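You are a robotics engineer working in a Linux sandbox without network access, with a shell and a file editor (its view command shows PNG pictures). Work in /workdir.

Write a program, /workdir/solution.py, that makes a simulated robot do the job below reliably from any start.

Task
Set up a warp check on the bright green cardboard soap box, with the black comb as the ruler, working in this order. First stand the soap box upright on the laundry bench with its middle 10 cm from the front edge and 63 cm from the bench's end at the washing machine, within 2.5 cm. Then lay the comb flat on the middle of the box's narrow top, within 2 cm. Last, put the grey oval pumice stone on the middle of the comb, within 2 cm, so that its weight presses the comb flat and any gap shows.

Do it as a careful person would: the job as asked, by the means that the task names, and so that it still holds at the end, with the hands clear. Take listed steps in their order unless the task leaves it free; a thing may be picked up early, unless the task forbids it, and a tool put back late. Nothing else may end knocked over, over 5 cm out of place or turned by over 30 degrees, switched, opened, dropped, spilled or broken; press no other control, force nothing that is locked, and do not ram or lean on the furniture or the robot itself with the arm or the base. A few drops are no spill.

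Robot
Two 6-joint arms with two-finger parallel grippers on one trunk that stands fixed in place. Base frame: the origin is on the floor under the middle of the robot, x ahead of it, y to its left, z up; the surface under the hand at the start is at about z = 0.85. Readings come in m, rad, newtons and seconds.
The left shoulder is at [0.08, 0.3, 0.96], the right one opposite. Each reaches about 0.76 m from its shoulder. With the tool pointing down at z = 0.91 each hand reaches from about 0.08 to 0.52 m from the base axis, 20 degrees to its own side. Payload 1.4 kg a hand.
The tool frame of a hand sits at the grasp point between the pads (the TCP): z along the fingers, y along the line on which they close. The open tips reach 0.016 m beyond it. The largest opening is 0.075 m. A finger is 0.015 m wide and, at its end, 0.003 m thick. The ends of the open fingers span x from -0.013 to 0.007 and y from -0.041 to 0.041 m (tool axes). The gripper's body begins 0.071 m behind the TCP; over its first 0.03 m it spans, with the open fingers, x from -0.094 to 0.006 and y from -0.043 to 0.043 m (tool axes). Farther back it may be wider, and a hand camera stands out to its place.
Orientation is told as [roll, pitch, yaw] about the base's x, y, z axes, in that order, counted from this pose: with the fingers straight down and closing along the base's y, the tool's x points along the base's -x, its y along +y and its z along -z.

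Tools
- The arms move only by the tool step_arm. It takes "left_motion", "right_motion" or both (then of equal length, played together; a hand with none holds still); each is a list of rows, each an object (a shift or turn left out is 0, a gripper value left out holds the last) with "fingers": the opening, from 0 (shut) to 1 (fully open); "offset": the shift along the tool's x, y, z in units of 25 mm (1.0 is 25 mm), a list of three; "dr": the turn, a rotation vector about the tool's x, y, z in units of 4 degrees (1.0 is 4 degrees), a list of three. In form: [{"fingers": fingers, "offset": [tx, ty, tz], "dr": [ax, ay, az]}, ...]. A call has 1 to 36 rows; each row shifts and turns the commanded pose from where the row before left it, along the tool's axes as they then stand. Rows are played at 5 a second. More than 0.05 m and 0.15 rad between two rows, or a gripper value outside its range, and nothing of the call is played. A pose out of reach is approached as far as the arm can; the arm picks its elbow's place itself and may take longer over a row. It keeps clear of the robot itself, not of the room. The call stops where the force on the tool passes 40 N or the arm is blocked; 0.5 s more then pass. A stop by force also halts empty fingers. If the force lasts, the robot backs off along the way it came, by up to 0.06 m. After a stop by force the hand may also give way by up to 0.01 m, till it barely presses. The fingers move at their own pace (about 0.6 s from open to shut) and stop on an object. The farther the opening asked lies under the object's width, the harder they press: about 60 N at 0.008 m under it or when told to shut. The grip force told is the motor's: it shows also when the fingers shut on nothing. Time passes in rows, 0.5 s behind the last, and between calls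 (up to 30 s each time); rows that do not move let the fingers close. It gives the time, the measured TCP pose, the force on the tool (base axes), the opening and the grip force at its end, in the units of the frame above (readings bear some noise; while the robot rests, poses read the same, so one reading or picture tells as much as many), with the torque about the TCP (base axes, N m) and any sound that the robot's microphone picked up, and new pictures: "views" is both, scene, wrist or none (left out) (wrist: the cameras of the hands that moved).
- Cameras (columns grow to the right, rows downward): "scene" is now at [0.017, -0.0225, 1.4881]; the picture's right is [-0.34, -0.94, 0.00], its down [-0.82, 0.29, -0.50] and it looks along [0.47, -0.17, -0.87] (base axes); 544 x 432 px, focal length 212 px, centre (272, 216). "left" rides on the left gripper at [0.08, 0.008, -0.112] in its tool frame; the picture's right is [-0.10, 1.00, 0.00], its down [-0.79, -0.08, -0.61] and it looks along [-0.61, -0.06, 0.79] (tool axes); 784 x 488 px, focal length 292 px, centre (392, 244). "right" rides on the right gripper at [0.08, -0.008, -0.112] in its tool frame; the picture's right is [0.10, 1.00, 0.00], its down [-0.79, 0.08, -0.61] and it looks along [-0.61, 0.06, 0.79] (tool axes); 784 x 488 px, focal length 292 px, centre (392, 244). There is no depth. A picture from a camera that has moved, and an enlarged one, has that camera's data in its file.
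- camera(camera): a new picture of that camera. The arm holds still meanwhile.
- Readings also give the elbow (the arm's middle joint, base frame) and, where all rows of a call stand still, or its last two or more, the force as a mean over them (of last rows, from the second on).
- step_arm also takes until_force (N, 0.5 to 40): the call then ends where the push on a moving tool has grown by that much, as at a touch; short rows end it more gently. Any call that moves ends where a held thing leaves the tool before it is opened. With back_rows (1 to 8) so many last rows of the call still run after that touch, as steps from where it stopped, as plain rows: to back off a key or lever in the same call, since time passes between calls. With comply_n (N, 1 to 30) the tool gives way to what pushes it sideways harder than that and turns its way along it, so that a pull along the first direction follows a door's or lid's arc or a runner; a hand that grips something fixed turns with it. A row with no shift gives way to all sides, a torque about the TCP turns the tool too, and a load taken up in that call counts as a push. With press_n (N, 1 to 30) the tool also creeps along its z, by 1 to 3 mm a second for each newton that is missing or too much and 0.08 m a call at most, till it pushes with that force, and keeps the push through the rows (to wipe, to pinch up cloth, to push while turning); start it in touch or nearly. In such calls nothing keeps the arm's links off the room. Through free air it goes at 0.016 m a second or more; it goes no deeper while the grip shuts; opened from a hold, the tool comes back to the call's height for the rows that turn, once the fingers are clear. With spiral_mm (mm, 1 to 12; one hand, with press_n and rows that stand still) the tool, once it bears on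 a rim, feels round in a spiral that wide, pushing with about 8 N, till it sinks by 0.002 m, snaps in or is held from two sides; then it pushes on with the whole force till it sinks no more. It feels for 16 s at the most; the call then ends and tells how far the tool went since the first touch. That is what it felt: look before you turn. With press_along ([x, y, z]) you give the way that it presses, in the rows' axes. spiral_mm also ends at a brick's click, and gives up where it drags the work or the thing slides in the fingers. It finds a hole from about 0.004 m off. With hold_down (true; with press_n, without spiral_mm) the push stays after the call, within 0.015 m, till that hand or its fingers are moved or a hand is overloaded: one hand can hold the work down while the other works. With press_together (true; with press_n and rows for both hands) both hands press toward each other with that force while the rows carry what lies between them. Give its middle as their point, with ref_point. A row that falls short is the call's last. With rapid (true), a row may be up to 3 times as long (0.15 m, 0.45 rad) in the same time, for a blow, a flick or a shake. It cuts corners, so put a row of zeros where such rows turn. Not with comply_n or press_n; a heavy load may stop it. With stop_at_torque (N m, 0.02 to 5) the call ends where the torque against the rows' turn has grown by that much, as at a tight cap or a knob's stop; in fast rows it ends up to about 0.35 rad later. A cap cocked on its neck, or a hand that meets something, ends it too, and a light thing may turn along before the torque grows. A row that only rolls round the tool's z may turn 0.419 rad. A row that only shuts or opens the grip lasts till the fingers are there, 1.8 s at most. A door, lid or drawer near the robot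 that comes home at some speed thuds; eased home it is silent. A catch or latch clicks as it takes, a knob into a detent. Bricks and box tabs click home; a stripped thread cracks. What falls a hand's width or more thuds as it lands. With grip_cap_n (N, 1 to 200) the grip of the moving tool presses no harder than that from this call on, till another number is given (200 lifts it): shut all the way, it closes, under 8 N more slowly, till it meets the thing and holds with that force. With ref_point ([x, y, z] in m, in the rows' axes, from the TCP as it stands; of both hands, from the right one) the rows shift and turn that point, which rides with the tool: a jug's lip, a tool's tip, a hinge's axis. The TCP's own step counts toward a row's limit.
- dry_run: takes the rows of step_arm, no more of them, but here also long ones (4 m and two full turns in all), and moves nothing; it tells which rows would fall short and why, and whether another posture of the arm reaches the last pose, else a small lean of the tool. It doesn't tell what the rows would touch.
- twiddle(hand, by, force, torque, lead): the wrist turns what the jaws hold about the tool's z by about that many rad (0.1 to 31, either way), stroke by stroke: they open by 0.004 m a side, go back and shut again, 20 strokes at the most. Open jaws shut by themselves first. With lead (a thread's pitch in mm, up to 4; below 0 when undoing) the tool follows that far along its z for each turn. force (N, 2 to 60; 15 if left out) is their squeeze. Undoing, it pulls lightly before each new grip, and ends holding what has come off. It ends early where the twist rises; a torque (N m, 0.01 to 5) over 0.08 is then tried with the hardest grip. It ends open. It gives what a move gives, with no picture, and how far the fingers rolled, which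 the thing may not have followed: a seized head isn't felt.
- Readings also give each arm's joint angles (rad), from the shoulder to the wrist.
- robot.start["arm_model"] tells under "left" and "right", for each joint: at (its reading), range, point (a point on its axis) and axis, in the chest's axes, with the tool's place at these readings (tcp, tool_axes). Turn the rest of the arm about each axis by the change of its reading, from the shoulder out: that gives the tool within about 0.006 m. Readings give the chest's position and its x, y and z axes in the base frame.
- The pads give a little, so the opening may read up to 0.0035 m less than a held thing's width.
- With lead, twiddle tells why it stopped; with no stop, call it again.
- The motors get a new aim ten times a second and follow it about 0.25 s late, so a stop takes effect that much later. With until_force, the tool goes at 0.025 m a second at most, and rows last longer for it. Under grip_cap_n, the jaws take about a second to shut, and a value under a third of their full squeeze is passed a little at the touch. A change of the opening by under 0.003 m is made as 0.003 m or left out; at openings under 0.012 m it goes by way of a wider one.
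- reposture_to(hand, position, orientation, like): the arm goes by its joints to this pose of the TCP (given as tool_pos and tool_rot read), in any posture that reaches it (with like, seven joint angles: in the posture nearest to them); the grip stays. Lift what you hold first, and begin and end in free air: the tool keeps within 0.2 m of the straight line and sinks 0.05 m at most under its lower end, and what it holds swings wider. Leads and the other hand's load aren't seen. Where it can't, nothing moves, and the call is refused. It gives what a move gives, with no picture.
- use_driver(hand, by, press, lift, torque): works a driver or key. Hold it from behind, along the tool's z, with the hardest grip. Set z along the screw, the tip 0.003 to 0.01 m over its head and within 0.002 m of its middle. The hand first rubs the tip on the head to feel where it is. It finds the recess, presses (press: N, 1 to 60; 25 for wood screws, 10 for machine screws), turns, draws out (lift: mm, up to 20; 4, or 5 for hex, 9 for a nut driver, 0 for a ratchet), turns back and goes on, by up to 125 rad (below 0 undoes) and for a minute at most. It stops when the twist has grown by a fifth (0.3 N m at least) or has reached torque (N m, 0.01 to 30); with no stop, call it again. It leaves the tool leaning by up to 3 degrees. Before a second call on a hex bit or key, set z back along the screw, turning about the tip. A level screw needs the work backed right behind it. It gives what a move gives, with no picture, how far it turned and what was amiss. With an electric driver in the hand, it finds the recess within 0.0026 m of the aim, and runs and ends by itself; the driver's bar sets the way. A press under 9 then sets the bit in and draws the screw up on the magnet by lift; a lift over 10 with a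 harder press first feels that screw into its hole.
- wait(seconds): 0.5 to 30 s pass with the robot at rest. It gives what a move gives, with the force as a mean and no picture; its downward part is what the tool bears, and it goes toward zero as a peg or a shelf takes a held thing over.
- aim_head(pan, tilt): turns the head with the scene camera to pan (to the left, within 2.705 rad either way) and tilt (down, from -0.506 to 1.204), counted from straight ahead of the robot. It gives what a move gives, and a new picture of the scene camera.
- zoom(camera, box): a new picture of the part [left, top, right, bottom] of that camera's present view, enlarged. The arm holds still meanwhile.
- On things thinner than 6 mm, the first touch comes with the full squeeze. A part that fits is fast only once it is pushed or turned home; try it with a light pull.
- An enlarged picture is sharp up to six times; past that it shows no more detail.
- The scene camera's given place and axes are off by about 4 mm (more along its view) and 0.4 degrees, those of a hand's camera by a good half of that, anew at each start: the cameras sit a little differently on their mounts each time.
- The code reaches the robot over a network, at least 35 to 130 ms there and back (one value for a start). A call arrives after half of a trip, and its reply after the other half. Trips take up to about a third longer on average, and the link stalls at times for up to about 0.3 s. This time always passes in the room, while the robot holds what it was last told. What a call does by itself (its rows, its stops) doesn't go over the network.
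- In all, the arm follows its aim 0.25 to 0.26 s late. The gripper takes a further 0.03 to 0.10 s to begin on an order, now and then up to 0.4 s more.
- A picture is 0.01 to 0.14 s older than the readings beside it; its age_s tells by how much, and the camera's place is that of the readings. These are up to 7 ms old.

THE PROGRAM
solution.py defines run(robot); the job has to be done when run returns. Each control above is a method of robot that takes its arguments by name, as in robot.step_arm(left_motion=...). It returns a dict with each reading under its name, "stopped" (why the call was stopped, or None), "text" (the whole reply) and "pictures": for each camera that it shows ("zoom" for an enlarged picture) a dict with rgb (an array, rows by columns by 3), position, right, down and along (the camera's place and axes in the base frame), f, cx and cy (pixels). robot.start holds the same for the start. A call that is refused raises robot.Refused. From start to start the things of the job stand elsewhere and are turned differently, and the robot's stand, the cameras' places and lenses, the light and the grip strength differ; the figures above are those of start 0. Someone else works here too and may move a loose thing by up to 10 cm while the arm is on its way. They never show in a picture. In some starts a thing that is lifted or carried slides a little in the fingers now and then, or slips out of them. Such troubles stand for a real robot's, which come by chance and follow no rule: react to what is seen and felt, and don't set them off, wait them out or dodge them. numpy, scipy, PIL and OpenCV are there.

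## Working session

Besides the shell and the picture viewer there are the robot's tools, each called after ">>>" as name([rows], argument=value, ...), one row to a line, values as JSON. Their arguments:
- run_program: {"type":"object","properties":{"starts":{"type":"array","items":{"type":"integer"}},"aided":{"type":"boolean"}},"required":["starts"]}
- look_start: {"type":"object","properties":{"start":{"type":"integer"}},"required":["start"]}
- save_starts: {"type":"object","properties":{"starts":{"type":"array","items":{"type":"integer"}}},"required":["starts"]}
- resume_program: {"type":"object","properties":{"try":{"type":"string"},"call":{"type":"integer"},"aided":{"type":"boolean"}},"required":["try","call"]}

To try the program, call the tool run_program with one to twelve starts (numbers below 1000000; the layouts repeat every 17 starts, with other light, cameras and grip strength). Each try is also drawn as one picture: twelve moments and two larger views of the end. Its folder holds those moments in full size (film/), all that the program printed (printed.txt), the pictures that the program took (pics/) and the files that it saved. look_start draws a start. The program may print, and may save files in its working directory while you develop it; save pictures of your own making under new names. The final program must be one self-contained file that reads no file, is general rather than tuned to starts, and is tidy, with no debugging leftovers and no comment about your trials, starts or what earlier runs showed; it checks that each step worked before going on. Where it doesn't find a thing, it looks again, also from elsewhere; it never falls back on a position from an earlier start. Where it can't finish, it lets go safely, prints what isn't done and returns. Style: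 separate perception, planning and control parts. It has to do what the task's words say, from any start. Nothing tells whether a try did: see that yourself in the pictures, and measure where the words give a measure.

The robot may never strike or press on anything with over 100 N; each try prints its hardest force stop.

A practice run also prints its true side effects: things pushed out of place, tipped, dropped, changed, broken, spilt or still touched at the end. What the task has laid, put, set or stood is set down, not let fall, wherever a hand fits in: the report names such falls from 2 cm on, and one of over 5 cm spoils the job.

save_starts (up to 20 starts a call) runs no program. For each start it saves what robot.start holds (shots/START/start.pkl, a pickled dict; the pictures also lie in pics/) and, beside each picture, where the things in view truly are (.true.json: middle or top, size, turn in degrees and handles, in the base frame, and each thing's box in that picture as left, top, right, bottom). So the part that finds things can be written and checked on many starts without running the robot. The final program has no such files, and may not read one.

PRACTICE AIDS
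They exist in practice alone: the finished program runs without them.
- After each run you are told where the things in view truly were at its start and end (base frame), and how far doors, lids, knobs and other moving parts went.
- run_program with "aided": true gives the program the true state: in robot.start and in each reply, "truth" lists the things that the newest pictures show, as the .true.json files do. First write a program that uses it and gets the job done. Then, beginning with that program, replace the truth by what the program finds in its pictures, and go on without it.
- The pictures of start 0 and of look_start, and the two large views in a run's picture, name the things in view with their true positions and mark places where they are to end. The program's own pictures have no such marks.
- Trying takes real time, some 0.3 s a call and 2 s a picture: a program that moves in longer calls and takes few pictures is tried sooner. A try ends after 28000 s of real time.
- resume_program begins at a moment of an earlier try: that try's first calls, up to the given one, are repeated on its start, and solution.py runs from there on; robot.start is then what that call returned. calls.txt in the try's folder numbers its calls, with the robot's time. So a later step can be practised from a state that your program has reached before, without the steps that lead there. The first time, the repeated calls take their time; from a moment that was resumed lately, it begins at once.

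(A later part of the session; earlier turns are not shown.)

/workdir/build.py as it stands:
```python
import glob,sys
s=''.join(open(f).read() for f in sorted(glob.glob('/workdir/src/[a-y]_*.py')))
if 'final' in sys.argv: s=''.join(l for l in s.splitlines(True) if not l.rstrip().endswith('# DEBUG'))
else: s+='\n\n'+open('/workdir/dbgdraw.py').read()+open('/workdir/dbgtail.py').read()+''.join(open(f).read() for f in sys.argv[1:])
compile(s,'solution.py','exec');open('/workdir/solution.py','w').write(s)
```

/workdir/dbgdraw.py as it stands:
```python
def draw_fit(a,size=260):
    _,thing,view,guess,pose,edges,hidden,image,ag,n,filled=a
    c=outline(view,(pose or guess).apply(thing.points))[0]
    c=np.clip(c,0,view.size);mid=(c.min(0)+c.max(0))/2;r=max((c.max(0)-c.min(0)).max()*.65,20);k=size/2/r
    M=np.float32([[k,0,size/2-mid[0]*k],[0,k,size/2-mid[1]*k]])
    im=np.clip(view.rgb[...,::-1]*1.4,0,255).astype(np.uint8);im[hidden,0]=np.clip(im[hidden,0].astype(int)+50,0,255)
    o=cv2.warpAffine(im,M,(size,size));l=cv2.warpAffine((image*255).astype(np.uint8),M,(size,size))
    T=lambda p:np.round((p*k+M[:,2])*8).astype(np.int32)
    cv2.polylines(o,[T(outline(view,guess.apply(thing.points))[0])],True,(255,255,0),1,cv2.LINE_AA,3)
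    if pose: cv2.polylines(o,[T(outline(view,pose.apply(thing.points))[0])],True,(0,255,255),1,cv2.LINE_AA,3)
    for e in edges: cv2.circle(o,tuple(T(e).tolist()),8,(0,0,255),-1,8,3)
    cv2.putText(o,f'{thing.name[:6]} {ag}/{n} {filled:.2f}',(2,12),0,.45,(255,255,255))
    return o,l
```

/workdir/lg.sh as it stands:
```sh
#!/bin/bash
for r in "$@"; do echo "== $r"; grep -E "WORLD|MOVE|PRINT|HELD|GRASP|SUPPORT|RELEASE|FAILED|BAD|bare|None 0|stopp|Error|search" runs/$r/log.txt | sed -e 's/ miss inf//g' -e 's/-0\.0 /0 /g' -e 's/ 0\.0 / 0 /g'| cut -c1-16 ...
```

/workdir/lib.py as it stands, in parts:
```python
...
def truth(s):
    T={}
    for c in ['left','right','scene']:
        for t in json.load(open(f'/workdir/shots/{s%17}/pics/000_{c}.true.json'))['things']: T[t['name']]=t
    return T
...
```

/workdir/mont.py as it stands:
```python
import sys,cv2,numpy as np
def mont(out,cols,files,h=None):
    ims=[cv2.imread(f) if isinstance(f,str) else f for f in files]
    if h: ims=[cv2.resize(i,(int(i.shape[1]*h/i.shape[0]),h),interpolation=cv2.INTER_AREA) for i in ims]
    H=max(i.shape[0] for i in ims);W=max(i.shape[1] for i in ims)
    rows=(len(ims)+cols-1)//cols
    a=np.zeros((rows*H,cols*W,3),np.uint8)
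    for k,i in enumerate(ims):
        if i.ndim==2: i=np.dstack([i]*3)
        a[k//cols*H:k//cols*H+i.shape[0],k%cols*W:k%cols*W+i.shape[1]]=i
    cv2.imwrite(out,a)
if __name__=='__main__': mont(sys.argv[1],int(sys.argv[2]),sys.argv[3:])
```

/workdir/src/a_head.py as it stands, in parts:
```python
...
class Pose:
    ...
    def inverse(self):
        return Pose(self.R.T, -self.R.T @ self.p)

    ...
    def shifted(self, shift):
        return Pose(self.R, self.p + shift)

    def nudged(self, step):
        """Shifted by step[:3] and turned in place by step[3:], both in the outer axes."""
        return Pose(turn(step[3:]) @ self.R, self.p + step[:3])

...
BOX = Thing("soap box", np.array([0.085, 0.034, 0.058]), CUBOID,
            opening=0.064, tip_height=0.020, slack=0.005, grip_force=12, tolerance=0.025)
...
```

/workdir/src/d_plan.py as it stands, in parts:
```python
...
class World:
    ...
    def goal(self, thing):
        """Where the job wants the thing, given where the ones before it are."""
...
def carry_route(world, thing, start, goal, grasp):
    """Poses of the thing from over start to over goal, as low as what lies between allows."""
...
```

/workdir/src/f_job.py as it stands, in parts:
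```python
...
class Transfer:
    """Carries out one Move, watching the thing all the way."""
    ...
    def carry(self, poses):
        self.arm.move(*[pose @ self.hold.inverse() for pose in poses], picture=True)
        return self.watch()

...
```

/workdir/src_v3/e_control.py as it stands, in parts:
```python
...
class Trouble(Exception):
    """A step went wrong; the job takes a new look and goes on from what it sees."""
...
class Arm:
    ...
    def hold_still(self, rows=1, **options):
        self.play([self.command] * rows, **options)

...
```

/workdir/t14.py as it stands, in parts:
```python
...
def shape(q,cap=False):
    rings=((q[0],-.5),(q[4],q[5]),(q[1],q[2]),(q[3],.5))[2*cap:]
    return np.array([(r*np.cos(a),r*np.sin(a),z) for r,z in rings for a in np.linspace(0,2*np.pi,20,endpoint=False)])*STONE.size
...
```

```bash
cd /workdir; cat > mkinj.py <<'E'
import sys,json
from lib import truth
plan=eval(sys.argv[1])
keys={}
for s,v in plan.items():
    T=truth(s);b=T['soap box'];m=b.get('middle');keys[(round(m[0],3),round(m[1],3))]=v
open('inject.py','w').write('''
_PLAN=%r
_run2=run
def run(robot):
    t=robot.start["truth"];t=t["things"] if isinstance(t,dict) else t
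    m=next(x["middle"] for x in t if x["name"]=="soap box")
    _STATE["inj"]=min(_PLAN.items(),key=lambda kv:math.dist(kv[0],m[:2]))[1]
    _run2(robot)
_set_down=Transfer.set_down
def _sd(self,goal):
    inj=_STATE.get("inj")
    if inj and self.thing.name.startswith(inj[0]) and (goal.p[2]>0.9 or self.thing is BOX):
        _STATE["inj"]=None
        route=carry_route(self.world,self.thing,self.pose,goal,self.hold.inverse())
        k=next(k for k,p in enumerate(route) if np.linalg.norm((p.p-goal.p)[:2])<0.08)
        d=np.sign(route[0].p[1]-goal.p[1])*np.array([0,inj[1],0])
        end=route[-1].shifted(d)
        if self.thing is BOX: end=end.nudged(np.r_[0,0,0.01,inj[2],0,0])
        self.carry(route[:k+1]+[end])
        self.arm.hold_still(5,opening=0.075)
        raise Trouble(f"TEST DROP {inj}")
    return _set_down(self,goal)
Transfer.set_down=_sd
'''%keys)
E
python3 mkinj.py "{7:('pumice',.020),10:('pumice',.028),2:('pumice',.036),16:('comb',.016),1:('comb',.022),3:('comb',.030)}" && head -3 inject.py && python3 build.py inject.py
```

```text
Traceback (most recent call last):
  File "/workdir/mkinj.py", line 6, in <module>
    T=truth(s);b=T['soap box'];m=b.get('middle');keys[(round(m[0],3),round(m[1],3))]=v
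                                                             ~^^^
TypeError: 'NoneType' object is not subscriptable
```

>>> run_program(starts=[7,10,2,16,1,3], aided=true)

```text
start 7: the program ran to its end; ended at 162 s after 82 calls; force stops 0; side effects: none; picture: runs/013_start7/film.png
truly, at the start (base frame, m): soap box middle [0.407, 0.035, 0.879], turned 0.0 degrees; laundry bench top [0.67, 0.045, 0.85], turned -90.0 degrees; comb middle [0.467, -0.254, 0.852], turned 0.0 degrees; pumice stone middle [0.498, 0.352, 0.864], turned 0.0 degrees; finger ring middle [0.6, 0.19, 0.854], turned -90.0 degrees; bangle middle [0.63, 0.27, 0.854], turned -90.0 degrees; dosing cup middle [0.64, -0.31, 0.899], turned -90.0 degrees; cleaning cloth middle [0.437, -0.542, 0.851], its own corners [[0.321, -0.433, 0.851], [0.327, -0.651, 0.851], [0.547, -0.646, 0.851], [0.541, -0.428, 0.851]], 100% lying open; olive soap bar middle [0.62, -0.19, 0.865], turned -96.0 degrees; reading glasses middle [0.625, 0.42, 0.858], turned -86.0 degrees; rechargeable battery middle [0.625, 0.094, 0.857], turned -90.0 degrees; stain brush middle [0.615, -0.08, 0.867], turned -82.0 degrees; capsule bowl middle [0.66, -0.47, 0.876], turned -90.0 degrees; top mending drawer middle [0.521, 0.09, 0.656], slid to 0.0 (shut 0.0, open 0.43); rechargeable battery middle [0.61, 0.014, 0.857], turned -90.0 degrees; top peg drawer middle [0.521, 0.57, 0.656], slid to 0.0 (shut 0.0, open 0.43)
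truly, at the end (base frame, m): soap box middle [0.4, -0.095, 0.879], turned 0.0 degrees; laundry bench top [0.67, 0.045, 0.85], turned -90.0 degrees; comb middle [0.398, -0.095, 0.91], turned 0.0 degrees; pumice stone middle [0.399, -0.094, 0.926], turned -18.0 degrees; cleaning cloth middle [0.437, -0.542, 0.851], its own corners [[0.321, -0.433, 0.851], [0.327, -0.651, 0.851], [0.547, -0.646, 0.851], [0.541, -0.428, 0.851]], 100% lying open
truly, parts that move: top mending drawer slides from 0 (shut) to 430 (open) mm: 0 at the start, 0 to 0 on the way, 0 at the end; top peg drawer slides from 0 (shut) to 430 (open) mm: 0 at the start, 0 to 0 on the way, 0 at the end; ultrasonic start button slides from 0 (shut) to 3 (open) mm: -0 at the start, -0 to -0 on the way, -0 at the end; ultrasonic bath lid turns from 0 (shut) to 105 (open) degrees: -0 at the start, -0 to -0 on the way, -0 at the end; hand washer crank turns from 0 (shut) to 360 (open) degrees: 0 at the start, 0 to 0 on the way, 0 at the end; left charger spring contact slides from 0 (shut) to 4 (open) mm: -0 at the start, -0 to -0 on the way, -0 at the end; right charger spring contact slides from 0 (shut) to 4 (open) mm: -0 at the start, -0 to -0 on the way, -0 at the end; dosing scale tare button slides from 0 (shut) to 2 (open) mm: -0 at the start, -0 to -0 on the way, -0 at the end
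The warp check is set up.

start 10: the program ran to its end; ended at 185 s after 93 calls; force stops 0; side effects: none; picture: runs/013_start10/film.png
truly, at the start (base frame, m): soap box middle [0.456, 0.04, 0.879], turned 0.0 degrees; laundry bench top [0.67, 0.045, 0.85], turned -90.0 degrees; comb middle [0.391, -0.288, 0.852], turned 0.0 degrees; pumice stone middle [0.38, 0.131, 0.864], turned 0.0 degrees; finger ring middle [0.6, 0.19, 0.854], turned -90.0 degrees; bangle middle [0.63, 0.27, 0.854], turned -90.0 degrees; dosing cup middle [0.64, -0.31, 0.899], turned -90.0 degrees; cleaning cloth middle [0.437, -0.542, 0.851], its own corners [[0.321, -0.433, 0.851], [0.327, -0.651, 0.851], [0.547, -0.646, 0.851], [0.541, -0.428, 0.851]], 100% lying open; olive soap bar middle [0.62, -0.19, 0.865], turned -96.0 degrees; reading glasses middle [0.625, 0.42, 0.858], turned -86.0 degrees; rechargeable battery middle [0.625, 0.094, 0.857], turned -90.0 degrees; capsule bowl middle [0.66, -0.47, 0.876], turned -90.0 degrees; stain brush middle [0.615, -0.08, 0.867], turned -82.0 degrees; detergent capsule middle [0.686, -0.455, 0.864], turned -50.0 degrees; top mending drawer middle [0.521, 0.09, 0.656], slid to 0.0 (shut 0.0, open 0.43); ultrasonic start button middle [0.736, 0.386, 0.883], slid to -0.0 (shut 0.0, open 0.003)
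truly, at the end (base frame, m): soap box middle [0.398, -0.097, 0.879], turned 1.0 degrees; laundry bench top [0.67, 0.045, 0.85], turned -90.0 degrees; comb middle [0.396, -0.097, 0.91], turned 0.0 degrees; pumice stone middle [0.398, -0.098, 0.926], turned 0.0 degrees; cleaning cloth middle [0.437, -0.542, 0.851], its own corners [[0.321, -0.433, 0.851], [0.327, -0.651, 0.851], [0.547, -0.646, 0.851], [0.541, -0.428, 0.851]], 100% lying open
truly, parts that move: top mending drawer slides from 0 (shut) to 430 (open) mm: 0 at the start, 0 to 0 on the way, 0 at the end; ultrasonic start button slides from 0 (shut) to 3 (open) mm: -0 at the start, -0 to -0 on the way, -0 at the end; right arm of the reading glasses turns from 0 (shut) to 92 (open) degrees: -0 at the start, -0 to -0 on the way, -0 at the end; left arm of the reading glasses turns from 0 (shut) to 92 (open) degrees: -0 at the start, -0 to -0 on the way, -0 at the end; ultrasonic bath lid turns from 0 (shut) to 105 (open) degrees: -0 at the start, -0 to -0 on the way, -0 at the end; right charger spring contact slides from 0 (shut) to 4 (open) mm: -0 at the start, -0 to -0 on the way, -0 at the end; dosing scale tare button slides from 0 (shut) to 2 (open) mm: -0 at the start, -0 to -0 on the way, -0 at the end; left detergent cupboard door turns from 0 (shut) to 105 (open) degrees: 0 at the start, 0 to 0 on the way, 0 at the end
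Looking again: the soap box is no longer where it was.
The warp check is set up.

start 2: the program ran to its end; ended at 205 s after 105 calls; force stops 0; side effects: none; picture: runs/013_start2/film.png
truly, at the start (base frame, m): soap box middle [0.489, -0.04, 0.879], turned 0.0 degrees; laundry bench top [0.67, -0.005, 0.85], turned -90.0 degrees; comb middle [0.457, -0.327, 0.852], turned 0.0 degrees; pumice stone middle [0.409, 0.253, 0.864], turned 0.0 degrees; olive soap bar middle [0.62, -0.24, 0.865], turned -96.0 degrees; dosing cup middle [0.64, -0.36, 0.899], turned -90.0 degrees; stain brush middle [0.615, -0.13, 0.867], turned -82.0 degrees; cleaning cloth middle [0.437, -0.592, 0.851], its own corners [[0.321, -0.483, 0.851], [0.327, -0.701, 0.851], [0.547, -0.696, 0.851], [0.541, -0.478, 0.851]], 100% lying open; reading glasses middle [0.625, 0.37, 0.858], turned -86.0 degrees; right arm of the reading glasses middle [0.631, 0.371, 0.865], turned to -0.0 degrees (shut 0.0, open 92.0); left arm of the reading glasses middle [0.631, 0.37, 0.859], turned to -0.0 degrees (shut 0.0, open 92.0); bangle middle [0.63, 0.22, 0.854], turned -90.0 degrees; finger ring middle [0.6, 0.14, 0.854], turned -90.0 degrees; capsule bowl middle [0.66, -0.52, 0.876], turned -90.0 degrees; rechargeable battery middle [0.61, -0.036, 0.857], turned -90.0 degrees; top peg drawer middle [0.521, 0.52, 0.656], slid to 0.0 (shut 0.0, open 0.43)
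truly, at the end (base frame, m): soap box middle [0.397, -0.147, 0.879], turned 0.0 degrees; laundry bench top [0.67, -0.005, 0.85], turned -90.0 degrees; comb middle [0.396, -0.146, 0.91], turned 0.0 degrees; pumice stone middle [0.399, -0.147, 0.926], turned 0.0 degrees; cleaning cloth middle [0.437, -0.592, 0.851], its own corners [[0.321, -0.483, 0.851], [0.327, -0.701, 0.851], [0.547, -0.696, 0.851], [0.541, -0.478, 0.851]], 100% lying open
truly, parts that move: right arm of the reading glasses turns from 0 (shut) to 92 (open) degrees: -0 at the start, -0 to -0 on the way, -0 at the end; left arm of the reading glasses turns from 0 (shut) to 92 (open) degrees: -0 at the start, -0 to -0 on the way, -0 at the end; top peg drawer slides from 0 (shut) to 430 (open) mm: 0 at the start, 0 to 0 on the way, 0 at the end; ultrasonic start button slides from 0 (shut) to 3 (open) mm: -0 at the start, -0 to -0 on the way, -0 at the end; hand washer crank turns from 0 (shut) to 360 (open) degrees: 0 at the start, 0 to 0 on the way, 0 at the end; right charger spring contact slides from 0 (shut) to 4 (open) mm: -0 at the start, -0 to -0 on the way, -0 at the end; left charger spring contact slides from 0 (shut) to 4 (open) mm: -0 at the start, -0 to -0 on the way, -0 at the end; top mending drawer slides from 0 (shut) to 430 (open) mm: 0 at the start, 0 to 0 on the way, 0 at the end
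The warp check is set up.

start 16: the program ran to its end; ended at 198 s after 102 calls; force stops 0; side effects: none; picture: runs/013_start16/film.png
truly, at the start (base frame, m): soap box middle [0.479, -0.036, 0.879], turned 0.0 degrees; laundry bench top [0.72, -0.005, 0.85], turned -90.0 degrees; comb middle [0.448, -0.34, 0.852], turned 0.0 degrees; pumice stone middle [0.577, 0.22, 0.864], turned 0.0 degrees; olive soap bar middle [0.67, -0.24, 0.865], turned -96.0 degrees; reading glasses middle [0.675, 0.37, 0.858], turned -86.0 degrees; bangle middle [0.68, 0.22, 0.854], turned -90.0 degrees; dosing cup middle [0.69, -0.36, 0.899], turned -90.0 degrees; finger ring middle [0.65, 0.14, 0.854], turned -90.0 degrees; cleaning cloth middle [0.487, -0.592, 0.851], its own corners [[0.371, -0.483, 0.851], [0.377, -0.701, 0.851], [0.597, -0.696, 0.851], [0.591, -0.478, 0.851]], 100% lying open; stain brush middle [0.665, -0.13, 0.867], turned -82.0 degrees; top peg drawer middle [0.571, 0.52, 0.656], slid to 0.0 (shut 0.0, open 0.43); rechargeable battery middle [0.675, 0.044, 0.857], turned -90.0 degrees; rechargeable battery middle [0.66, -0.036, 0.857], turned -90.0 degrees; capsule bowl middle [0.71, -0.52, 0.876], turned -90.0 degrees; top mending drawer middle [0.571, 0.04, 0.656], slid to 0.0 (shut 0.0, open 0.43)
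truly, at the end (base frame, m): soap box middle [0.447, -0.149, 0.879], turned 0.0 degrees; laundry bench top [0.72, -0.005, 0.85], turned -90.0 degrees; comb middle [0.444, -0.149, 0.91], turned 0.0 degrees; pumice stone middle [0.448, -0.15, 0.926], turned -1.0 degrees; cleaning cloth middle [0.487, -0.592, 0.851], its own corners [[0.371, -0.483, 0.851], [0.377, -0.701, 0.851], [0.597, -0.696, 0.851], [0.591, -0.478, 0.851]], 100% lying open
truly, parts that move: top peg drawer slides from 0 (shut) to 430 (open) mm: 0 at the start, 0 to 0 on the way, 0 at the end; top mending drawer slides from 0 (shut) to 430 (open) mm: 0 at the start, 0 to 0 on the way, 0 at the end; ultrasonic start button slides from 0 (shut) to 3 (open) mm: -0 at the start, -0 to -0 on the way, -0 at the end; hand washer crank turns from 0 (shut) to 360 (open) degrees: 0 at the start, 0 to 0 on the way, 0 at the end; right charger spring contact slides from 0 (shut) to 4 (open) mm: -0 at the start, -0 to -0 on the way, -0 at the end; left charger spring contact slides from 0 (shut) to 4 (open) mm: -0 at the start, -0 to -0 on the way, -0 at the end; dosing scale tare button slides from 0 (shut) to 2 (open) mm: -0 at the start, -0 to -0 on the way, -0 at the end; left detergent cupboard door turns from 0 (shut) to 105 (open) degrees: 0 at the start, 0 to 0 on the way, 0 at the end
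The warp check is set up.

start 1: the program ran to its end; ended at 216 s after 115 calls; force stops 0; side effects: none; picture: runs/013_start1/film.png
truly, at the start (base frame, m): soap box middle [0.487, -0.072, 0.879], turned 0.0 degrees; laundry bench top [0.72, -0.055, 0.85], turned -90.0 degrees; comb middle [0.443, -0.388, 0.852], turned 0.0 degrees; pumice stone middle [0.542, 0.054, 0.864], turned 0.0 degrees; olive soap bar middle [0.67, -0.29, 0.865], turned -96.0 degrees; reading glasses middle [0.675, 0.32, 0.858], turned -86.0 degrees; right arm of the reading glasses middle [0.681, 0.321, 0.865], turned to -0.0 degrees (shut 0.0, open 92.0); left arm of the reading glasses middle [0.681, 0.32, 0.859], turned to -0.0 degrees (shut 0.0, open 92.0); stain brush middle [0.665, -0.18, 0.867], turned -82.0 degrees; bangle middle [0.68, 0.17, 0.854], turned -90.0 degrees; dosing cup middle [0.69, -0.41, 0.899], turned -90.0 degrees; finger ring middle [0.65, 0.09, 0.854], turned -90.0 degrees; top peg drawer middle [0.571, 0.47, 0.656], slid to 0.0 (shut 0.0, open 0.43); rechargeable battery middle [0.66, -0.086, 0.857], turned -90.0 degrees; cleaning cloth middle [0.487, -0.642, 0.851], its own corners [[0.371, -0.533, 0.851], [0.377, -0.751, 0.851], [0.597, -0.746, 0.851], [0.591, -0.528, 0.851]], 100% lying open; ultrasonic start button middle [0.786, 0.286, 0.883], slid to -0.0 (shut 0.0, open 0.003)
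truly, at the end (base frame, m): soap box middle [0.447, -0.196, 0.879], turned 1.0 degrees; laundry bench top [0.72, -0.055, 0.85], turned -90.0 degrees; comb middle [0.444, -0.195, 0.91], turned 0.0 degrees; pumice stone middle [0.448, -0.196, 0.926], turned 0.0 degrees; cleaning cloth middle [0.487, -0.642, 0.851], its own corners [[0.371, -0.533, 0.851], [0.377, -0.751, 0.851], [0.597, -0.746, 0.851], [0.591, -0.528, 0.851]], 100% lying open
truly, parts that move: right arm of the reading glasses turns from 0 (shut) to 92 (open) degrees: -0 at the start, -0 to -0 on the way, -0 at the end; left arm of the reading glasses turns from 0 (shut) to 92 (open) degrees: -0 at the start, -0 to -0 on the way, -0 at the end; top peg drawer slides from 0 (shut) to 430 (open) mm: 0 at the start, 0 to 0 on the way, 0 at the end; ultrasonic start button slides from 0 (shut) to 3 (open) mm: -0 at the start, -0 to -0 on the way, -0 at the end; hand washer crank turns from 0 (shut) to 360 (open) degrees: 0 at the start, 0 to 0 on the way, 0 at the end; top mending drawer slides from 0 (shut) to 430 (open) mm: 0 at the start, 0 to 0 on the way, 0 at the end; left charger spring contact slides from 0 (shut) to 4 (open) mm: -0 at the start, -0 to -0 on the way, -0 at the end; right charger spring contact slides from 0 (shut) to 4 (open) mm: -0 at the start, -0 to -0 on the way, -0 at the end
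Looking again: the soap box is no longer where it was.
The warp check is set up.

start 3: the program ran to its end; ended at 216 s after 112 calls; force stops 0; side effects: none; picture: runs/013_start3/film.png
truly, at the start (base frame, m): soap box middle [0.506, -0.042, 0.879], turned 0.0 degrees; laundry bench top [0.72, -0.005, 0.85], turned -90.0 degrees; comb middle [0.498, -0.31, 0.852], turned 0.0 degrees; pumice stone middle [0.485, 0.277, 0.864], turned 0.0 degrees; olive soap bar middle [0.67, -0.24, 0.865], turned -96.0 degrees; reading glasses middle [0.675, 0.37, 0.858], turned -86.0 degrees; bangle middle [0.68, 0.22, 0.854], turned -90.0 degrees; dosing cup middle [0.69, -0.36, 0.899], turned -90.0 degrees; finger ring middle [0.65, 0.14, 0.854], turned -90.0 degrees; cleaning cloth middle [0.487, -0.592, 0.851], its own corners [[0.371, -0.483, 0.851], [0.377, -0.701, 0.851], [0.597, -0.696, 0.851], [0.591, -0.478, 0.851]], 100% lying open; stain brush middle [0.665, -0.13, 0.867], turned -82.0 degrees; top peg drawer middle [0.571, 0.52, 0.656], slid to 0.0 (shut 0.0, open 0.43); rechargeable battery middle [0.66, -0.036, 0.857], turned -90.0 degrees; rechargeable battery middle [0.675, 0.044, 0.857], turned -90.0 degrees; capsule bowl middle [0.71, -0.52, 0.876], turned -90.0 degrees; top mending drawer middle [0.571, 0.04, 0.656], slid to 0.0 (shut 0.0, open 0.43)
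truly, at the end (base frame, m): soap box middle [0.448, -0.147, 0.879], turned 1.0 degrees; laundry bench top [0.72, -0.005, 0.85], turned -90.0 degrees; comb middle [0.446, -0.147, 0.91], turned 0.0 degrees; pumice stone middle [0.449, -0.147, 0.926], turned 0.0 degrees; cleaning cloth middle [0.487, -0.592, 0.851], its own corners [[0.371, -0.483, 0.851], [0.377, -0.701, 0.851], [0.597, -0.696, 0.851], [0.591, -0.478, 0.851]], 100% lying open
truly, parts that move: top peg drawer slides from 0 (shut) to 430 (open) mm: 0 at the start, 0 to 0 on the way, 0 at the end; top mending drawer slides from 0 (shut) to 430 (open) mm: 0 at the start, 0 to 0 on the way, 0 at the end; right arm of the reading glasses turns from 0 (shut) to 92 (open) degrees: -0 at the start, -0 to -0 on the way, -0 at the end; left arm of the reading glasses turns from 0 (shut) to 92 (open) degrees: -0 at the start, -0 to -0 on the way, -0 at the end; ultrasonic start button slides from 0 (shut) to 3 (open) mm: -0 at the start, -0 to -0 on the way, -0 at the end; hand washer crank turns from 0 (shut) to 360 (open) degrees: 0 at the start, 0 to 0 on the way, 0 at the end; right charger spring contact slides from 0 (shut) to 4 (open) mm: -0 at the start, -0 to -0 on the way, -0 at the end; left charger spring contact slides from 0 (shut) to 4 (open) mm: -0 at the start, -0 to -0 on the way, -0 at the end
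Looking again: the comb is no longer where it was.
The warp check is set up.
```

```bash
cd /workdir && python3 -c "
from lib import truth
print(truth(7)['soap box'])"; ls runs | tail -8
```

```text
{'name': 'soap box', 'centre': [0.407, 0.035, 0.879], 'size': [0.085, 0.034, 0.058], 'yaw': 0.0, 'tilt': 0, 'foot_top_z': [0.85, 0.908], 'box': [252, 257, 267, 295]}
012_start50
012_start51
013_start1
013_start10
013_start16
013_start2
013_start3
013_start7
```

```bash
cd /workdir && sed -i "s/b.get('middle')/b['centre']/; s/x\[\"middle\"\]/x[\"centre\"]/" mkinj.py && python3 mkinj.py "{7:('pumice',.020),10:('pumice',.028),2:('pumice',.036),16:('comb',.016),1:('comb',.022),3:('comb',.030)}" && head -3 inject.py && python3 build.py inject.py && tail -5 solution.py
```

```text
_PLAN={(0.407, 0.035): ('pumice', 0.02), (0.456, 0.04): ('pumice', 0.028), (0.489, -0.04): ('pumice', 0.036), (0.479, -0.036): ('comb', 0.016), (0.487, -0.072): ('comb', 0.022), (0.506, -0.042): ('comb', 0.03)}
_run2=run
        self.carry(route[:k+1]+[end])
        self.arm.hold_still(5,opening=0.075)
        raise Trouble(f"TEST DROP {inj}")
    return _set_down(self,goal)
Transfer.set_down=_sd
```

>>> run_program(starts=[7,10,2,16,1,3], aided=true)

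```text
start 7: the program ran to its end; ended at 416 s after 208 calls; force stops 0; side effects: none; picture: runs/014_start7/film.png
truly, at the start (base frame, m): soap box middle [0.407, 0.035, 0.879], turned 0.0 degrees; laundry bench top [0.67, 0.045, 0.85], turned -90.0 degrees; comb middle [0.467, -0.254, 0.852], turned 0.0 degrees; pumice stone middle [0.498, 0.352, 0.864], turned 0.0 degrees; finger ring middle [0.6, 0.19, 0.854], turned -90.0 degrees; bangle middle [0.63, 0.27, 0.854], turned -90.0 degrees; dosing cup middle [0.64, -0.31, 0.899], turned -90.0 degrees; cleaning cloth middle [0.437, -0.542, 0.851], its own corners [[0.321, -0.433, 0.851], [0.327, -0.651, 0.851], [0.547, -0.646, 0.851], [0.541, -0.428, 0.851]], 100% lying open; olive soap bar middle [0.62, -0.19, 0.865], turned -96.0 degrees; reading glasses middle [0.625, 0.42, 0.858], turned -86.0 degrees; rechargeable battery middle [0.625, 0.094, 0.857], turned -90.0 degrees; stain brush middle [0.615, -0.08, 0.867], turned -82.0 degrees; capsule bowl middle [0.66, -0.47, 0.876], turned -90.0 degrees; top mending drawer middle [0.521, 0.09, 0.656], slid to 0.0 (shut 0.0, open 0.43); rechargeable battery middle [0.61, 0.014, 0.857], turned -90.0 degrees; top peg drawer middle [0.521, 0.57, 0.656], slid to 0.0 (shut 0.0, open 0.43)
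truly, at the end (base frame, m): soap box middle [0.398, -0.095, 0.879], turned 1.0 degrees; laundry bench top [0.67, 0.045, 0.85], turned -90.0 degrees; comb middle [0.395, -0.095, 0.91], turned 0.0 degrees; pumice stone middle [0.397, -0.097, 0.926], turned 0.0 degrees; cleaning cloth middle [0.437, -0.542, 0.851], its own corners [[0.321, -0.433, 0.851], [0.327, -0.651, 0.851], [0.547, -0.646, 0.851], [0.541, -0.428, 0.851]], 100% lying open
truly, parts that move: top mending drawer slides from 0 (shut) to 430 (open) mm: 0 at the start, 0 to 0 on the way, 0 at the end; top peg drawer slides from 0 (shut) to 430 (open) mm: 0 at the start, 0 to 0 on the way, 0 at the end; ultrasonic start button slides from 0 (shut) to 3 (open) mm: -0 at the start, -0 to -0 on the way, -0 at the end; ultrasonic bath lid turns from 0 (shut) to 105 (open) degrees: -0 at the start, -0 to -0 on the way, -0 at the end; hand washer crank turns from 0 (shut) to 360 (open) degrees: 0 at the start, 0 to 0 on the way, 0 at the end; left charger spring contact slides from 0 (shut) to 4 (open) mm: -0 at the start, -0 to -0 on the way, -0 at the end; right charger spring contact slides from 0 (shut) to 4 (open) mm: -0 at the start, -0 to -0 on the way, -0 at the end; dosing scale tare button slides from 0 (shut) to 2 (open) mm: -0 at the start, -0 to -0 on the way, -0 at the end
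Looking again: the pumice stone is no longer where it was.
Looking again: TEST DROP ('pumice', 0.02).
The warp check is set up.

start 10: the program ran to its end; ended at 253 s after 123 calls; force stops 0; side effects: pumice tipped; picture: runs/014_start10/film.png
truly, at the start (base frame, m): soap box middle [0.456, 0.04, 0.879], turned 0.0 degrees; laundry bench top [0.67, 0.045, 0.85], turned -90.0 degrees; comb middle [0.391, -0.288, 0.852], turned 0.0 degrees; pumice stone middle [0.38, 0.131, 0.864], turned 0.0 degrees; finger ring middle [0.6, 0.19, 0.854], turned -90.0 degrees; bangle middle [0.63, 0.27, 0.854], turned -90.0 degrees; dosing cup middle [0.64, -0.31, 0.899], turned -90.0 degrees; cleaning cloth middle [0.437, -0.542, 0.851], its own corners [[0.321, -0.433, 0.851], [0.327, -0.651, 0.851], [0.547, -0.646, 0.851], [0.541, -0.428, 0.851]], 100% lying open; olive soap bar middle [0.62, -0.19, 0.865], turned -96.0 degrees; reading glasses middle [0.625, 0.42, 0.858], turned -86.0 degrees; rechargeable battery middle [0.625, 0.094, 0.857], turned -90.0 degrees; capsule bowl middle [0.66, -0.47, 0.876], turned -90.0 degrees; stain brush middle [0.615, -0.08, 0.867], turned -82.0 degrees; detergent capsule middle [0.686, -0.455, 0.864], turned -50.0 degrees; top mending drawer middle [0.521, 0.09, 0.656], slid to 0.0 (shut 0.0, open 0.43); ultrasonic start button middle [0.736, 0.386, 0.883], slid to -0.0 (shut 0.0, open 0.003)
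truly, at the end (base frame, m): soap box middle [0.399, -0.098, 0.879], turned 0.0 degrees; laundry bench top [0.67, 0.045, 0.85], turned -90.0 degrees; comb middle [0.396, -0.098, 0.91], turned 0.0 degrees; pumice stone middle [0.398, -0.099, 0.926], turned -1.0 degrees; cleaning cloth middle [0.437, -0.542, 0.851], its own corners [[0.321, -0.433, 0.851], [0.327, -0.651, 0.851], [0.547, -0.646, 0.851], [0.541, -0.428, 0.851]], 100% lying open
truly, parts that move: top mending drawer slides from 0 (shut) to 430 (open) mm: 0 at the start, 0 to 0 on the way, 0 at the end; ultrasonic start button slides from 0 (shut) to 3 (open) mm: -0 at the start, -0 to -0 on the way, -0 at the end; right arm of the reading glasses turns from 0 (shut) to 92 (open) degrees: -0 at the start, -0 to -0 on the way, -0 at the end; left arm of the reading glasses turns from 0 (shut) to 92 (open) degrees: -0 at the start, -0 to -0 on the way, -0 at the end; ultrasonic bath lid turns from 0 (shut) to 105 (open) degrees: -0 at the start, -0 to -0 on the way, -0 at the end; dosing scale tare button slides from 0 (shut) to 2 (open) mm: -0 at the start, -0 to -0 on the way, -0 at the end; left detergent cupboard door turns from 0 (shut) to 105 (open) degrees: 0 at the start, 0 to 0 on the way, 0 at the end; left charger spring contact slides from 0 (shut) to 4 (open) mm: -0 at the start, -0 to -0 on the way, -0 at the end
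Looking again: TEST DROP ('pumice', 0.028).
The warp check is set up.

start 2: the program ran to its end; ended at 254 s after 128 calls; force stops 0; side effects: pumice tipped; picture: runs/014_start2/film.png
truly, at the start (base frame, m): soap box middle [0.489, -0.04, 0.879], turned 0.0 degrees; laundry bench top [0.67, -0.005, 0.85], turned -90.0 degrees; comb middle [0.457, -0.327, 0.852], turned 0.0 degrees; pumice stone middle [0.409, 0.253, 0.864], turned 0.0 degrees; olive soap bar middle [0.62, -0.24, 0.865], turned -96.0 degrees; dosing cup middle [0.64, -0.36, 0.899], turned -90.0 degrees; stain brush middle [0.615, -0.13, 0.867], turned -82.0 degrees; cleaning cloth middle [0.437, -0.592, 0.851], its own corners [[0.321, -0.483, 0.851], [0.327, -0.701, 0.851], [0.547, -0.696, 0.851], [0.541, -0.478, 0.851]], 100% lying open; reading glasses middle [0.625, 0.37, 0.858], turned -86.0 degrees; right arm of the reading glasses middle [0.631, 0.371, 0.865], turned to -0.0 degrees (shut 0.0, open 92.0); left arm of the reading glasses middle [0.631, 0.37, 0.859], turned to -0.0 degrees (shut 0.0, open 92.0); bangle middle [0.63, 0.22, 0.854], turned -90.0 degrees; finger ring middle [0.6, 0.14, 0.854], turned -90.0 degrees; capsule bowl middle [0.66, -0.52, 0.876], turned -90.0 degrees; rechargeable battery middle [0.61, -0.036, 0.857], turned -90.0 degrees; top peg drawer middle [0.521, 0.52, 0.656], slid to 0.0 (shut 0.0, open 0.43)
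truly, at the end (base frame, m): soap box middle [0.399, -0.146, 0.879], turned 0.0 degrees; laundry bench top [0.67, -0.005, 0.85], turned -90.0 degrees; comb middle [0.396, -0.146, 0.91], turned 0.0 degrees; pumice stone middle [0.398, -0.148, 0.926], turned -2.0 degrees; cleaning cloth middle [0.437, -0.592, 0.851], its own corners [[0.321, -0.483, 0.851], [0.327, -0.701, 0.851], [0.547, -0.696, 0.851], [0.541, -0.478, 0.851]], 100% lying open
truly, parts that move: right arm of the reading glasses turns from 0 (shut) to 92 (open) degrees: -0 at the start, -0 to -0 on the way, -0 at the end; left arm of the reading glasses turns from 0 (shut) to 92 (open) degrees: -0 at the start, -0 to -0 on the way, -0 at the end; top peg drawer slides from 0 (shut) to 430 (open) mm: 0 at the start, 0 to 0 on the way, 0 at the end; ultrasonic start button slides from 0 (shut) to 3 (open) mm: -0 at the start, -0 to -0 on the way, -0 at the end; hand washer crank turns from 0 (shut) to 360 (open) degrees: 0 at the start, 0 to 0 on the way, 0 at the end; top mending drawer slides from 0 (shut) to 430 (open) mm: 0 at the start, 0 to 0 on the way, 0 at the end; dosing scale tare button slides from 0 (shut) to 2 (open) mm: -0 at the start, -0 to -0 on the way, -0 at the end; left detergent cupboard door turns from 0 (shut) to 105 (open) degrees: 0 at the start, 0 to 0 on the way, 0 at the end
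Looking again: the soap box is no longer where it was.
Looking again: TEST DROP ('pumice', 0.036).
The warp check is set up.

start 16: the program ran to its end; ended at 251 s after 133 calls; force stops 0; side effects: none; picture: runs/014_start16/film.png
truly, at the start (base frame, m): soap box middle [0.479, -0.036, 0.879], turned 0.0 degrees; laundry bench top [0.72, -0.005, 0.85], turned -90.0 degrees; comb middle [0.448, -0.34, 0.852], turned 0.0 degrees; pumice stone middle [0.577, 0.22, 0.864], turned 0.0 degrees; olive soap bar middle [0.67, -0.24, 0.865], turned -96.0 degrees; reading glasses middle [0.675, 0.37, 0.858], turned -86.0 degrees; bangle middle [0.68, 0.22, 0.854], turned -90.0 degrees; dosing cup middle [0.69, -0.36, 0.899], turned -90.0 degrees; finger ring middle [0.65, 0.14, 0.854], turned -90.0 degrees; cleaning cloth middle [0.487, -0.592, 0.851], its own corners [[0.371, -0.483, 0.851], [0.377, -0.701, 0.851], [0.597, -0.696, 0.851], [0.591, -0.478, 0.851]], 100% lying open; stain brush middle [0.665, -0.13, 0.867], turned -82.0 degrees; top peg drawer middle [0.571, 0.52, 0.656], slid to 0.0 (shut 0.0, open 0.43); rechargeable battery middle [0.675, 0.044, 0.857], turned -90.0 degrees; rechargeable battery middle [0.66, -0.036, 0.857], turned -90.0 degrees; capsule bowl middle [0.71, -0.52, 0.876], turned -90.0 degrees; top mending drawer middle [0.571, 0.04, 0.656], slid to 0.0 (shut 0.0, open 0.43)
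truly, at the end (base frame, m): soap box middle [0.447, -0.146, 0.879], turned 0.0 degrees; laundry bench top [0.72, -0.005, 0.85], turned -90.0 degrees; comb middle [0.447, -0.144, 0.91], turned 1.0 degrees; pumice stone middle [0.446, -0.147, 0.926], turned 1.0 degrees; cleaning cloth middle [0.487, -0.592, 0.851], its own corners [[0.371, -0.483, 0.851], [0.377, -0.701, 0.851], [0.597, -0.696, 0.851], [0.591, -0.478, 0.851]], 100% lying open
truly, parts that move: top peg drawer slides from 0 (shut) to 430 (open) mm: 0 at the start, 0 to 0 on the way, 0 at the end; top mending drawer slides from 0 (shut) to 430 (open) mm: 0 at the start, 0 to 0 on the way, 0 at the end; ultrasonic start button slides from 0 (shut) to 3 (open) mm: -0 at the start, -0 to -0 on the way, -0 at the end; hand washer crank turns from 0 (shut) to 360 (open) degrees: 0 at the start, 0 to 0 on the way, 0 at the end; right charger spring contact slides from 0 (shut) to 4 (open) mm: -0 at the start, -0 to -0 on the way, -0 at the end; dosing scale tare button slides from 0 (shut) to 2 (open) mm: -0 at the start, -0 to -0 on the way, -0 at the end; left detergent cupboard door turns from 0 (shut) to 105 (open) degrees: 0 at the start, 0 to 0 on the way, 0 at the end; right arm of the reading glasses turns from 0 (shut) to 92 (open) degrees: -0 at the start, -0 to -0 on the way, -0 at the end
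Looking again: the soap box is no longer where it was.
Looking again: TEST DROP ('comb', 0.016).
The warp check is set up.

start 1: the program ran to its end; ended at 370 s after 171 calls; force stops 0; side effects: none; picture: runs/014_start1/film.png
truly, at the start (base frame, m): soap box middle [0.487, -0.072, 0.879], turned 0.0 degrees; laundry bench top [0.72, -0.055, 0.85], turned -90.0 degrees; comb middle [0.443, -0.388, 0.852], turned 0.0 degrees; pumice stone middle [0.542, 0.054, 0.864], turned 0.0 degrees; olive soap bar middle [0.67, -0.29, 0.865], turned -96.0 degrees; reading glasses middle [0.675, 0.32, 0.858], turned -86.0 degrees; right arm of the reading glasses middle [0.681, 0.321, 0.865], turned to -0.0 degrees (shut 0.0, open 92.0); left arm of the reading glasses middle [0.681, 0.32, 0.859], turned to -0.0 degrees (shut 0.0, open 92.0); stain brush middle [0.665, -0.18, 0.867], turned -82.0 degrees; bangle middle [0.68, 0.17, 0.854], turned -90.0 degrees; dosing cup middle [0.69, -0.41, 0.899], turned -90.0 degrees; finger ring middle [0.65, 0.09, 0.854], turned -90.0 degrees; top peg drawer middle [0.571, 0.47, 0.656], slid to 0.0 (shut 0.0, open 0.43); rechargeable battery middle [0.66, -0.086, 0.857], turned -90.0 degrees; cleaning cloth middle [0.487, -0.642, 0.851], its own corners [[0.371, -0.533, 0.851], [0.377, -0.751, 0.851], [0.597, -0.746, 0.851], [0.591, -0.528, 0.851]], 100% lying open; ultrasonic start button middle [0.786, 0.286, 0.883], slid to -0.0 (shut 0.0, open 0.003)
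truly, at the end (base frame, m): soap box middle [0.449, -0.196, 0.879], turned 0.0 degrees; laundry bench top [0.72, -0.055, 0.85], turned -90.0 degrees; comb middle [0.447, -0.196, 0.91], turned 0.0 degrees; pumice stone middle [0.448, -0.196, 0.926], turned 3.0 degrees; cleaning cloth middle [0.487, -0.642, 0.851], its own corners [[0.371, -0.533, 0.851], [0.377, -0.751, 0.851], [0.597, -0.746, 0.851], [0.591, -0.528, 0.851]], 100% lying open
truly, parts that move: right arm of the reading glasses turns from 0 (shut) to 92 (open) degrees: -0 at the start, -0 to -0 on the way, -0 at the end; left arm of the reading glasses turns from 0 (shut) to 92 (open) degrees: -0 at the start, -0 to -0 on the way, -0 at the end; top peg drawer slides from 0 (shut) to 430 (open) mm: 0 at the start, 0 to 0 on the way, 0 at the end; ultrasonic start button slides from 0 (shut) to 3 (open) mm: -0 at the start, -0 to -0 on the way, -0 at the end; hand washer crank turns from 0 (shut) to 360 (open) degrees: 0 at the start, 0 to 0 on the way, 0 at the end; top mending drawer slides from 0 (shut) to 430 (open) mm: 0 at the start, 0 to 0 on the way, 0 at the end; left charger spring contact slides from 0 (shut) to 4 (open) mm: -0 at the start, -0 to -0 on the way, -0 at the end; right charger spring contact slides from 0 (shut) to 4 (open) mm: -0 at the start, -0 to -0 on the way, -0 at the end
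Looking again: the soap box is no longer where it was.
Looking again: TEST DROP ('comb', 0.022).
Looking again: the right arm stopped: stopped in row 8 (right hand): the held thing left the tool; the commanded pose is now the measured one.
The warp check is set up.

start 3: the program ran to its end; ended at 230 s after 120 calls; force stops 0; side effects: none; picture: runs/014_start3/film.png
truly, at the start (base frame, m): soap box middle [0.506, -0.042, 0.879], turned 0.0 degrees; laundry bench top [0.72, -0.005, 0.85], turned -90.0 degrees; comb middle [0.498, -0.31, 0.852], turned 0.0 degrees; pumice stone middle [0.485, 0.277, 0.864], turned 0.0 degrees; olive soap bar middle [0.67, -0.24, 0.865], turned -96.0 degrees; reading glasses middle [0.675, 0.37, 0.858], turned -86.0 degrees; bangle middle [0.68, 0.22, 0.854], turned -90.0 degrees; dosing cup middle [0.69, -0.36, 0.899], turned -90.0 degrees; finger ring middle [0.65, 0.14, 0.854], turned -90.0 degrees; cleaning cloth middle [0.487, -0.592, 0.851], its own corners [[0.371, -0.483, 0.851], [0.377, -0.701, 0.851], [0.597, -0.696, 0.851], [0.591, -0.478, 0.851]], 100% lying open; stain brush middle [0.665, -0.13, 0.867], turned -82.0 degrees; top peg drawer middle [0.571, 0.52, 0.656], slid to 0.0 (shut 0.0, open 0.43); rechargeable battery middle [0.66, -0.036, 0.857], turned -90.0 degrees; rechargeable battery middle [0.675, 0.044, 0.857], turned -90.0 degrees; capsule bowl middle [0.71, -0.52, 0.876], turned -90.0 degrees; top mending drawer middle [0.571, 0.04, 0.656], slid to 0.0 (shut 0.0, open 0.43)
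truly, at the end (base frame, m): soap box middle [0.45, -0.146, 0.879], turned 0.0 degrees; laundry bench top [0.72, -0.005, 0.85], turned -90.0 degrees; comb middle [0.447, -0.146, 0.91], turned 1.0 degrees; pumice stone middle [0.448, -0.147, 0.926], turned 1.0 degrees; cleaning cloth middle [0.487, -0.592, 0.851], its own corners [[0.371, -0.483, 0.851], [0.377, -0.701, 0.851], [0.597, -0.696, 0.851], [0.591, -0.478, 0.851]], 100% lying open
truly, parts that move: top peg drawer slides from 0 (shut) to 430 (open) mm: 0 at the start, 0 to 0 on the way, 0 at the end; top mending drawer slides from 0 (shut) to 430 (open) mm: 0 at the start, 0 to 0 on the way, 0 at the end; right arm of the reading glasses turns from 0 (shut) to 92 (open) degrees: -0 at the start, -0 to -0 on the way, -0 at the end; left arm of the reading glasses turns from 0 (shut) to 92 (open) degrees: -0 at the start, -0 to -0 on the way, -0 at the end; ultrasonic start button slides from 0 (shut) to 3 (open) mm: -0 at the start, -0 to -0 on the way, -0 at the end; hand washer crank turns from 0 (shut) to 360 (open) degrees: 0 at the start, 0 to 0 on the way, 0 at the end; right charger spring contact slides from 0 (shut) to 4 (open) mm: -0 at the start, -0 to -0 on the way, -0 at the end; left charger spring contact slides from 0 (shut) to 4 (open) mm: -0 at the start, -0 to -0 on the way, -0 at the end
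Looking again: TEST DROP ('comb', 0.03).
The warp check is set up.
```

```bash
cd /workdir; for s in 7 1 10 2; do echo == $s; grep -E "MOVE|WORLD|PRINT" runs/014_start$s/log.txt | sed -n '/TEST DROP/,$p' | sed -e 's/ miss inf//g' | cut -c1-160; done; cat > endpics.py <<'E'
import sys,glob,cv2,numpy as np
ims=[]
for r in sys.argv[1:]:
    f=sorted(glob.glob(f'runs/{r}/pics/*zoom*.png'))[-1];im=cv2.imread(f);h,w=im.shape[:2];k=400/max(h,w)
    im=cv2.resize(im,None,fx=k,fy=k);o=np.zeros((400,400,3),np.uint8);o[:im.shape[0],:im.shape[1]]=im;cv2.putText(o,r,(4,392),0,.5,(255,255,255));ims.append(o)
cv2.imwrite('v/a.png',np.hstack(ims))
E
python3 endpics.py 014_start10 014_start2 014_start3
```

```text
== 7
PRINT Looking again: TEST DROP ('pumice', 0.02).
WORLD pumi [0.3932, -0.0494, 0.864] y-19.3; comb [0.3899, -0.1517, 0.852] y-21.9; soap [0.3978, -0.0951, 0.879] y-0.8 miss 1.6; 10
MOVE right soap box tilt 22 to [0.3712, -0.2343, 0.879] y-0.2 merit -3.3
WORLD pumi [0.393, -0.0492, 0.864] y-19.1; comb [0.3899, -0.1519, 0.852] y-21.9; soap [0.3704, -0.2334, 0.879] y-0.4 miss 142.0; 10
MOVE right pumice stone tilt 22 to [0.3727, 0.0457, 0.864] y-0.2 merit -0.5
WORLD pumi [0.3725, 0.0469, 0.864] y0.3; comb [0.3899, -0.1519, 0.852] y-21.9; soap [0.3705, -0.2334, 0.879] y-0.5 miss 142.0; 10
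MOVE right comb tilt 22 to [0.4614, -0.3146, 0.852] y-0.2 merit -0.9
WORLD pumi [0.3725, 0.0469, 0.864] y0.3; comb [0.4602, -0.3148, 0.852] y-0.1; soap [0.3705, -0.2334, 0.879] y-0.4 miss 142.0; 10
MOVE right soap box tilt 22 to [0.3992, -0.0944, 0.879] y-0.2 merit 0.0
WORLD pumi [0.3725, 0.0469, 0.864] y0.2; comb [0.46, -0.315, 0.852] y-0.1; soap [0.3974, -0.0938, 0.879] y0.2 miss 1.9; 10
MOVE right comb tilt 22 to [0.3974, -0.0938, 0.91] y0.2 merit 0.0
WORLD pumi [0.3725, 0.0469, 0.864] y0.2; comb [0.3963, -0.0932, 0.91] y0.3 miss 4.3; soap [0.4006, -0.0936, 0.879] y-0.0 miss 1.6; 10
MOVE right pumice stone tilt 22 to [0.3963, -0.0934, 0.926] y0.3 merit 0.0
WORLD pumi [0.3972, -0.0944, 0.926] y-0.4 miss 1.3; comb [0.3962, -0.0935, 0.91] y0.3 miss 6.1; soap [0.4017, -0.0963, 0.879] y-3.2 miss 3.1; 10
PRINT The warp check is set up.
== 1
PRINT Looking again: TEST DROP ('comb', 0.022).
WORLD pumi [0.539, 0.0535, 0.864] y-0.2; comb [0.4419, -0.2742, 0.852] y5.7; soap [0.4458, -0.1966, 0.879] y-0.2 miss 0.4; 10
MOVE right comb tilt 22 to [0.4458, -0.1966, 0.91] y-0.2 merit -0.2
WORLD pumi [0.5391, 0.0535, 0.864] y-0.2; comb [0.4453, -0.1964, 0.91] y-0.4 miss 1.0; soap [0.4463, -0.1965, 0.879] y1.7 miss 0.1; 9
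MOVE left pumice stone tilt 29 to [0.4185, -0.0165, 0.864] y0.2 merit -0.2
WORLD pumi [0.4155, -0.0175, 0.864] y-1.4; comb [0.4453, -0.1964, 0.91] y-0.4 miss 1.0; soap [0.4463, -0.1966, 0.879] y2.1 miss 0.2; 10
MOVE right pumice stone tilt 22 to [0.4453, -0.1965, 0.926] y-0.4 merit 0.0
PRINT Looking again: the right arm stopped: stopped in row 8 (right hand): the held thing left the tool; the commanded pose is now the measured one.
WORLD pumi [0.4217, -0.0754, 0.864] y-1.3; comb [0.4453, -0.1964, 0.91] y-0.4 miss 1.0; soap [0.4463, -0.1966, 0.879] y2.1 miss 0.1; 9
MOVE right pumice stone tilt 22 to [0.4453, -0.1965, 0.926] y-0.4 merit -0.2
WORLD pumi [0.4454, -0.1964, 0.926] y2.4 miss 0.2; comb [0.4453, -0.1965, 0.91] y-0.4 miss 1.1; soap [0.4463, -0.1969, 0.879] y-0.0 miss 0.5; 9
PRINT The warp check is set up.
== 10
PRINT Looking again: TEST DROP ('pumice', 0.028).
WORLD pumi [0.4755, 0.102, 0.864] y-56.9; comb [0.3986, -0.0973, 0.91] y0.3 miss 1.9; soap [0.4005, -0.097, 0.879] y-0.3 miss 1.1; 9
MOVE left pumice stone tilt 22 to [0.374, 0.044, 0.864] y-0.0 merit 0.0
WORLD pumi [0.3749, 0.0441, 0.864] y0.6; comb [0.3986, -0.0973, 0.91] y0.2 miss 1.8; soap [0.4004, -0.0971, 0.879] y-0.4 miss 1.2; 9
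MOVE right pumice stone tilt 22 to [0.3986, -0.0972, 0.926] y0.2 merit 0.0
WORLD pumi [0.4009, -0.099, 0.926] y-1.8 miss 2.9; comb [0.3985, -0.0974, 0.91] y0.2 miss 6.5; soap [0.4044, -0.1002, 0.879] y-3.3 miss 5.4; 9
PRINT The warp check is set up.
== 2
PRINT Looking again: TEST DROP ('pumice', 0.036).
WORLD pumi [0.4016, -0.0123, 0.864] y-15.0; comb [0.399, -0.1464, 0.91] y-0.5 miss 0.9; soap [0.3997, -0.1461, 0.879] y-0.9 miss 0.3; 10
MOVE right pumice stone tilt 22 to [0.399, -0.1463, 0.926] y-0.5 merit -0.2
WORLD pumi [0.4014, -0.1485, 0.926] y-2.2 miss 3.1; comb [0.3989, -0.1467, 0.91] y-0.5 miss 4.9; soap [0.4029, -0.1495, 0.879] y-4.2 miss 4.5; 10
PRINT The warp check is set up.
```

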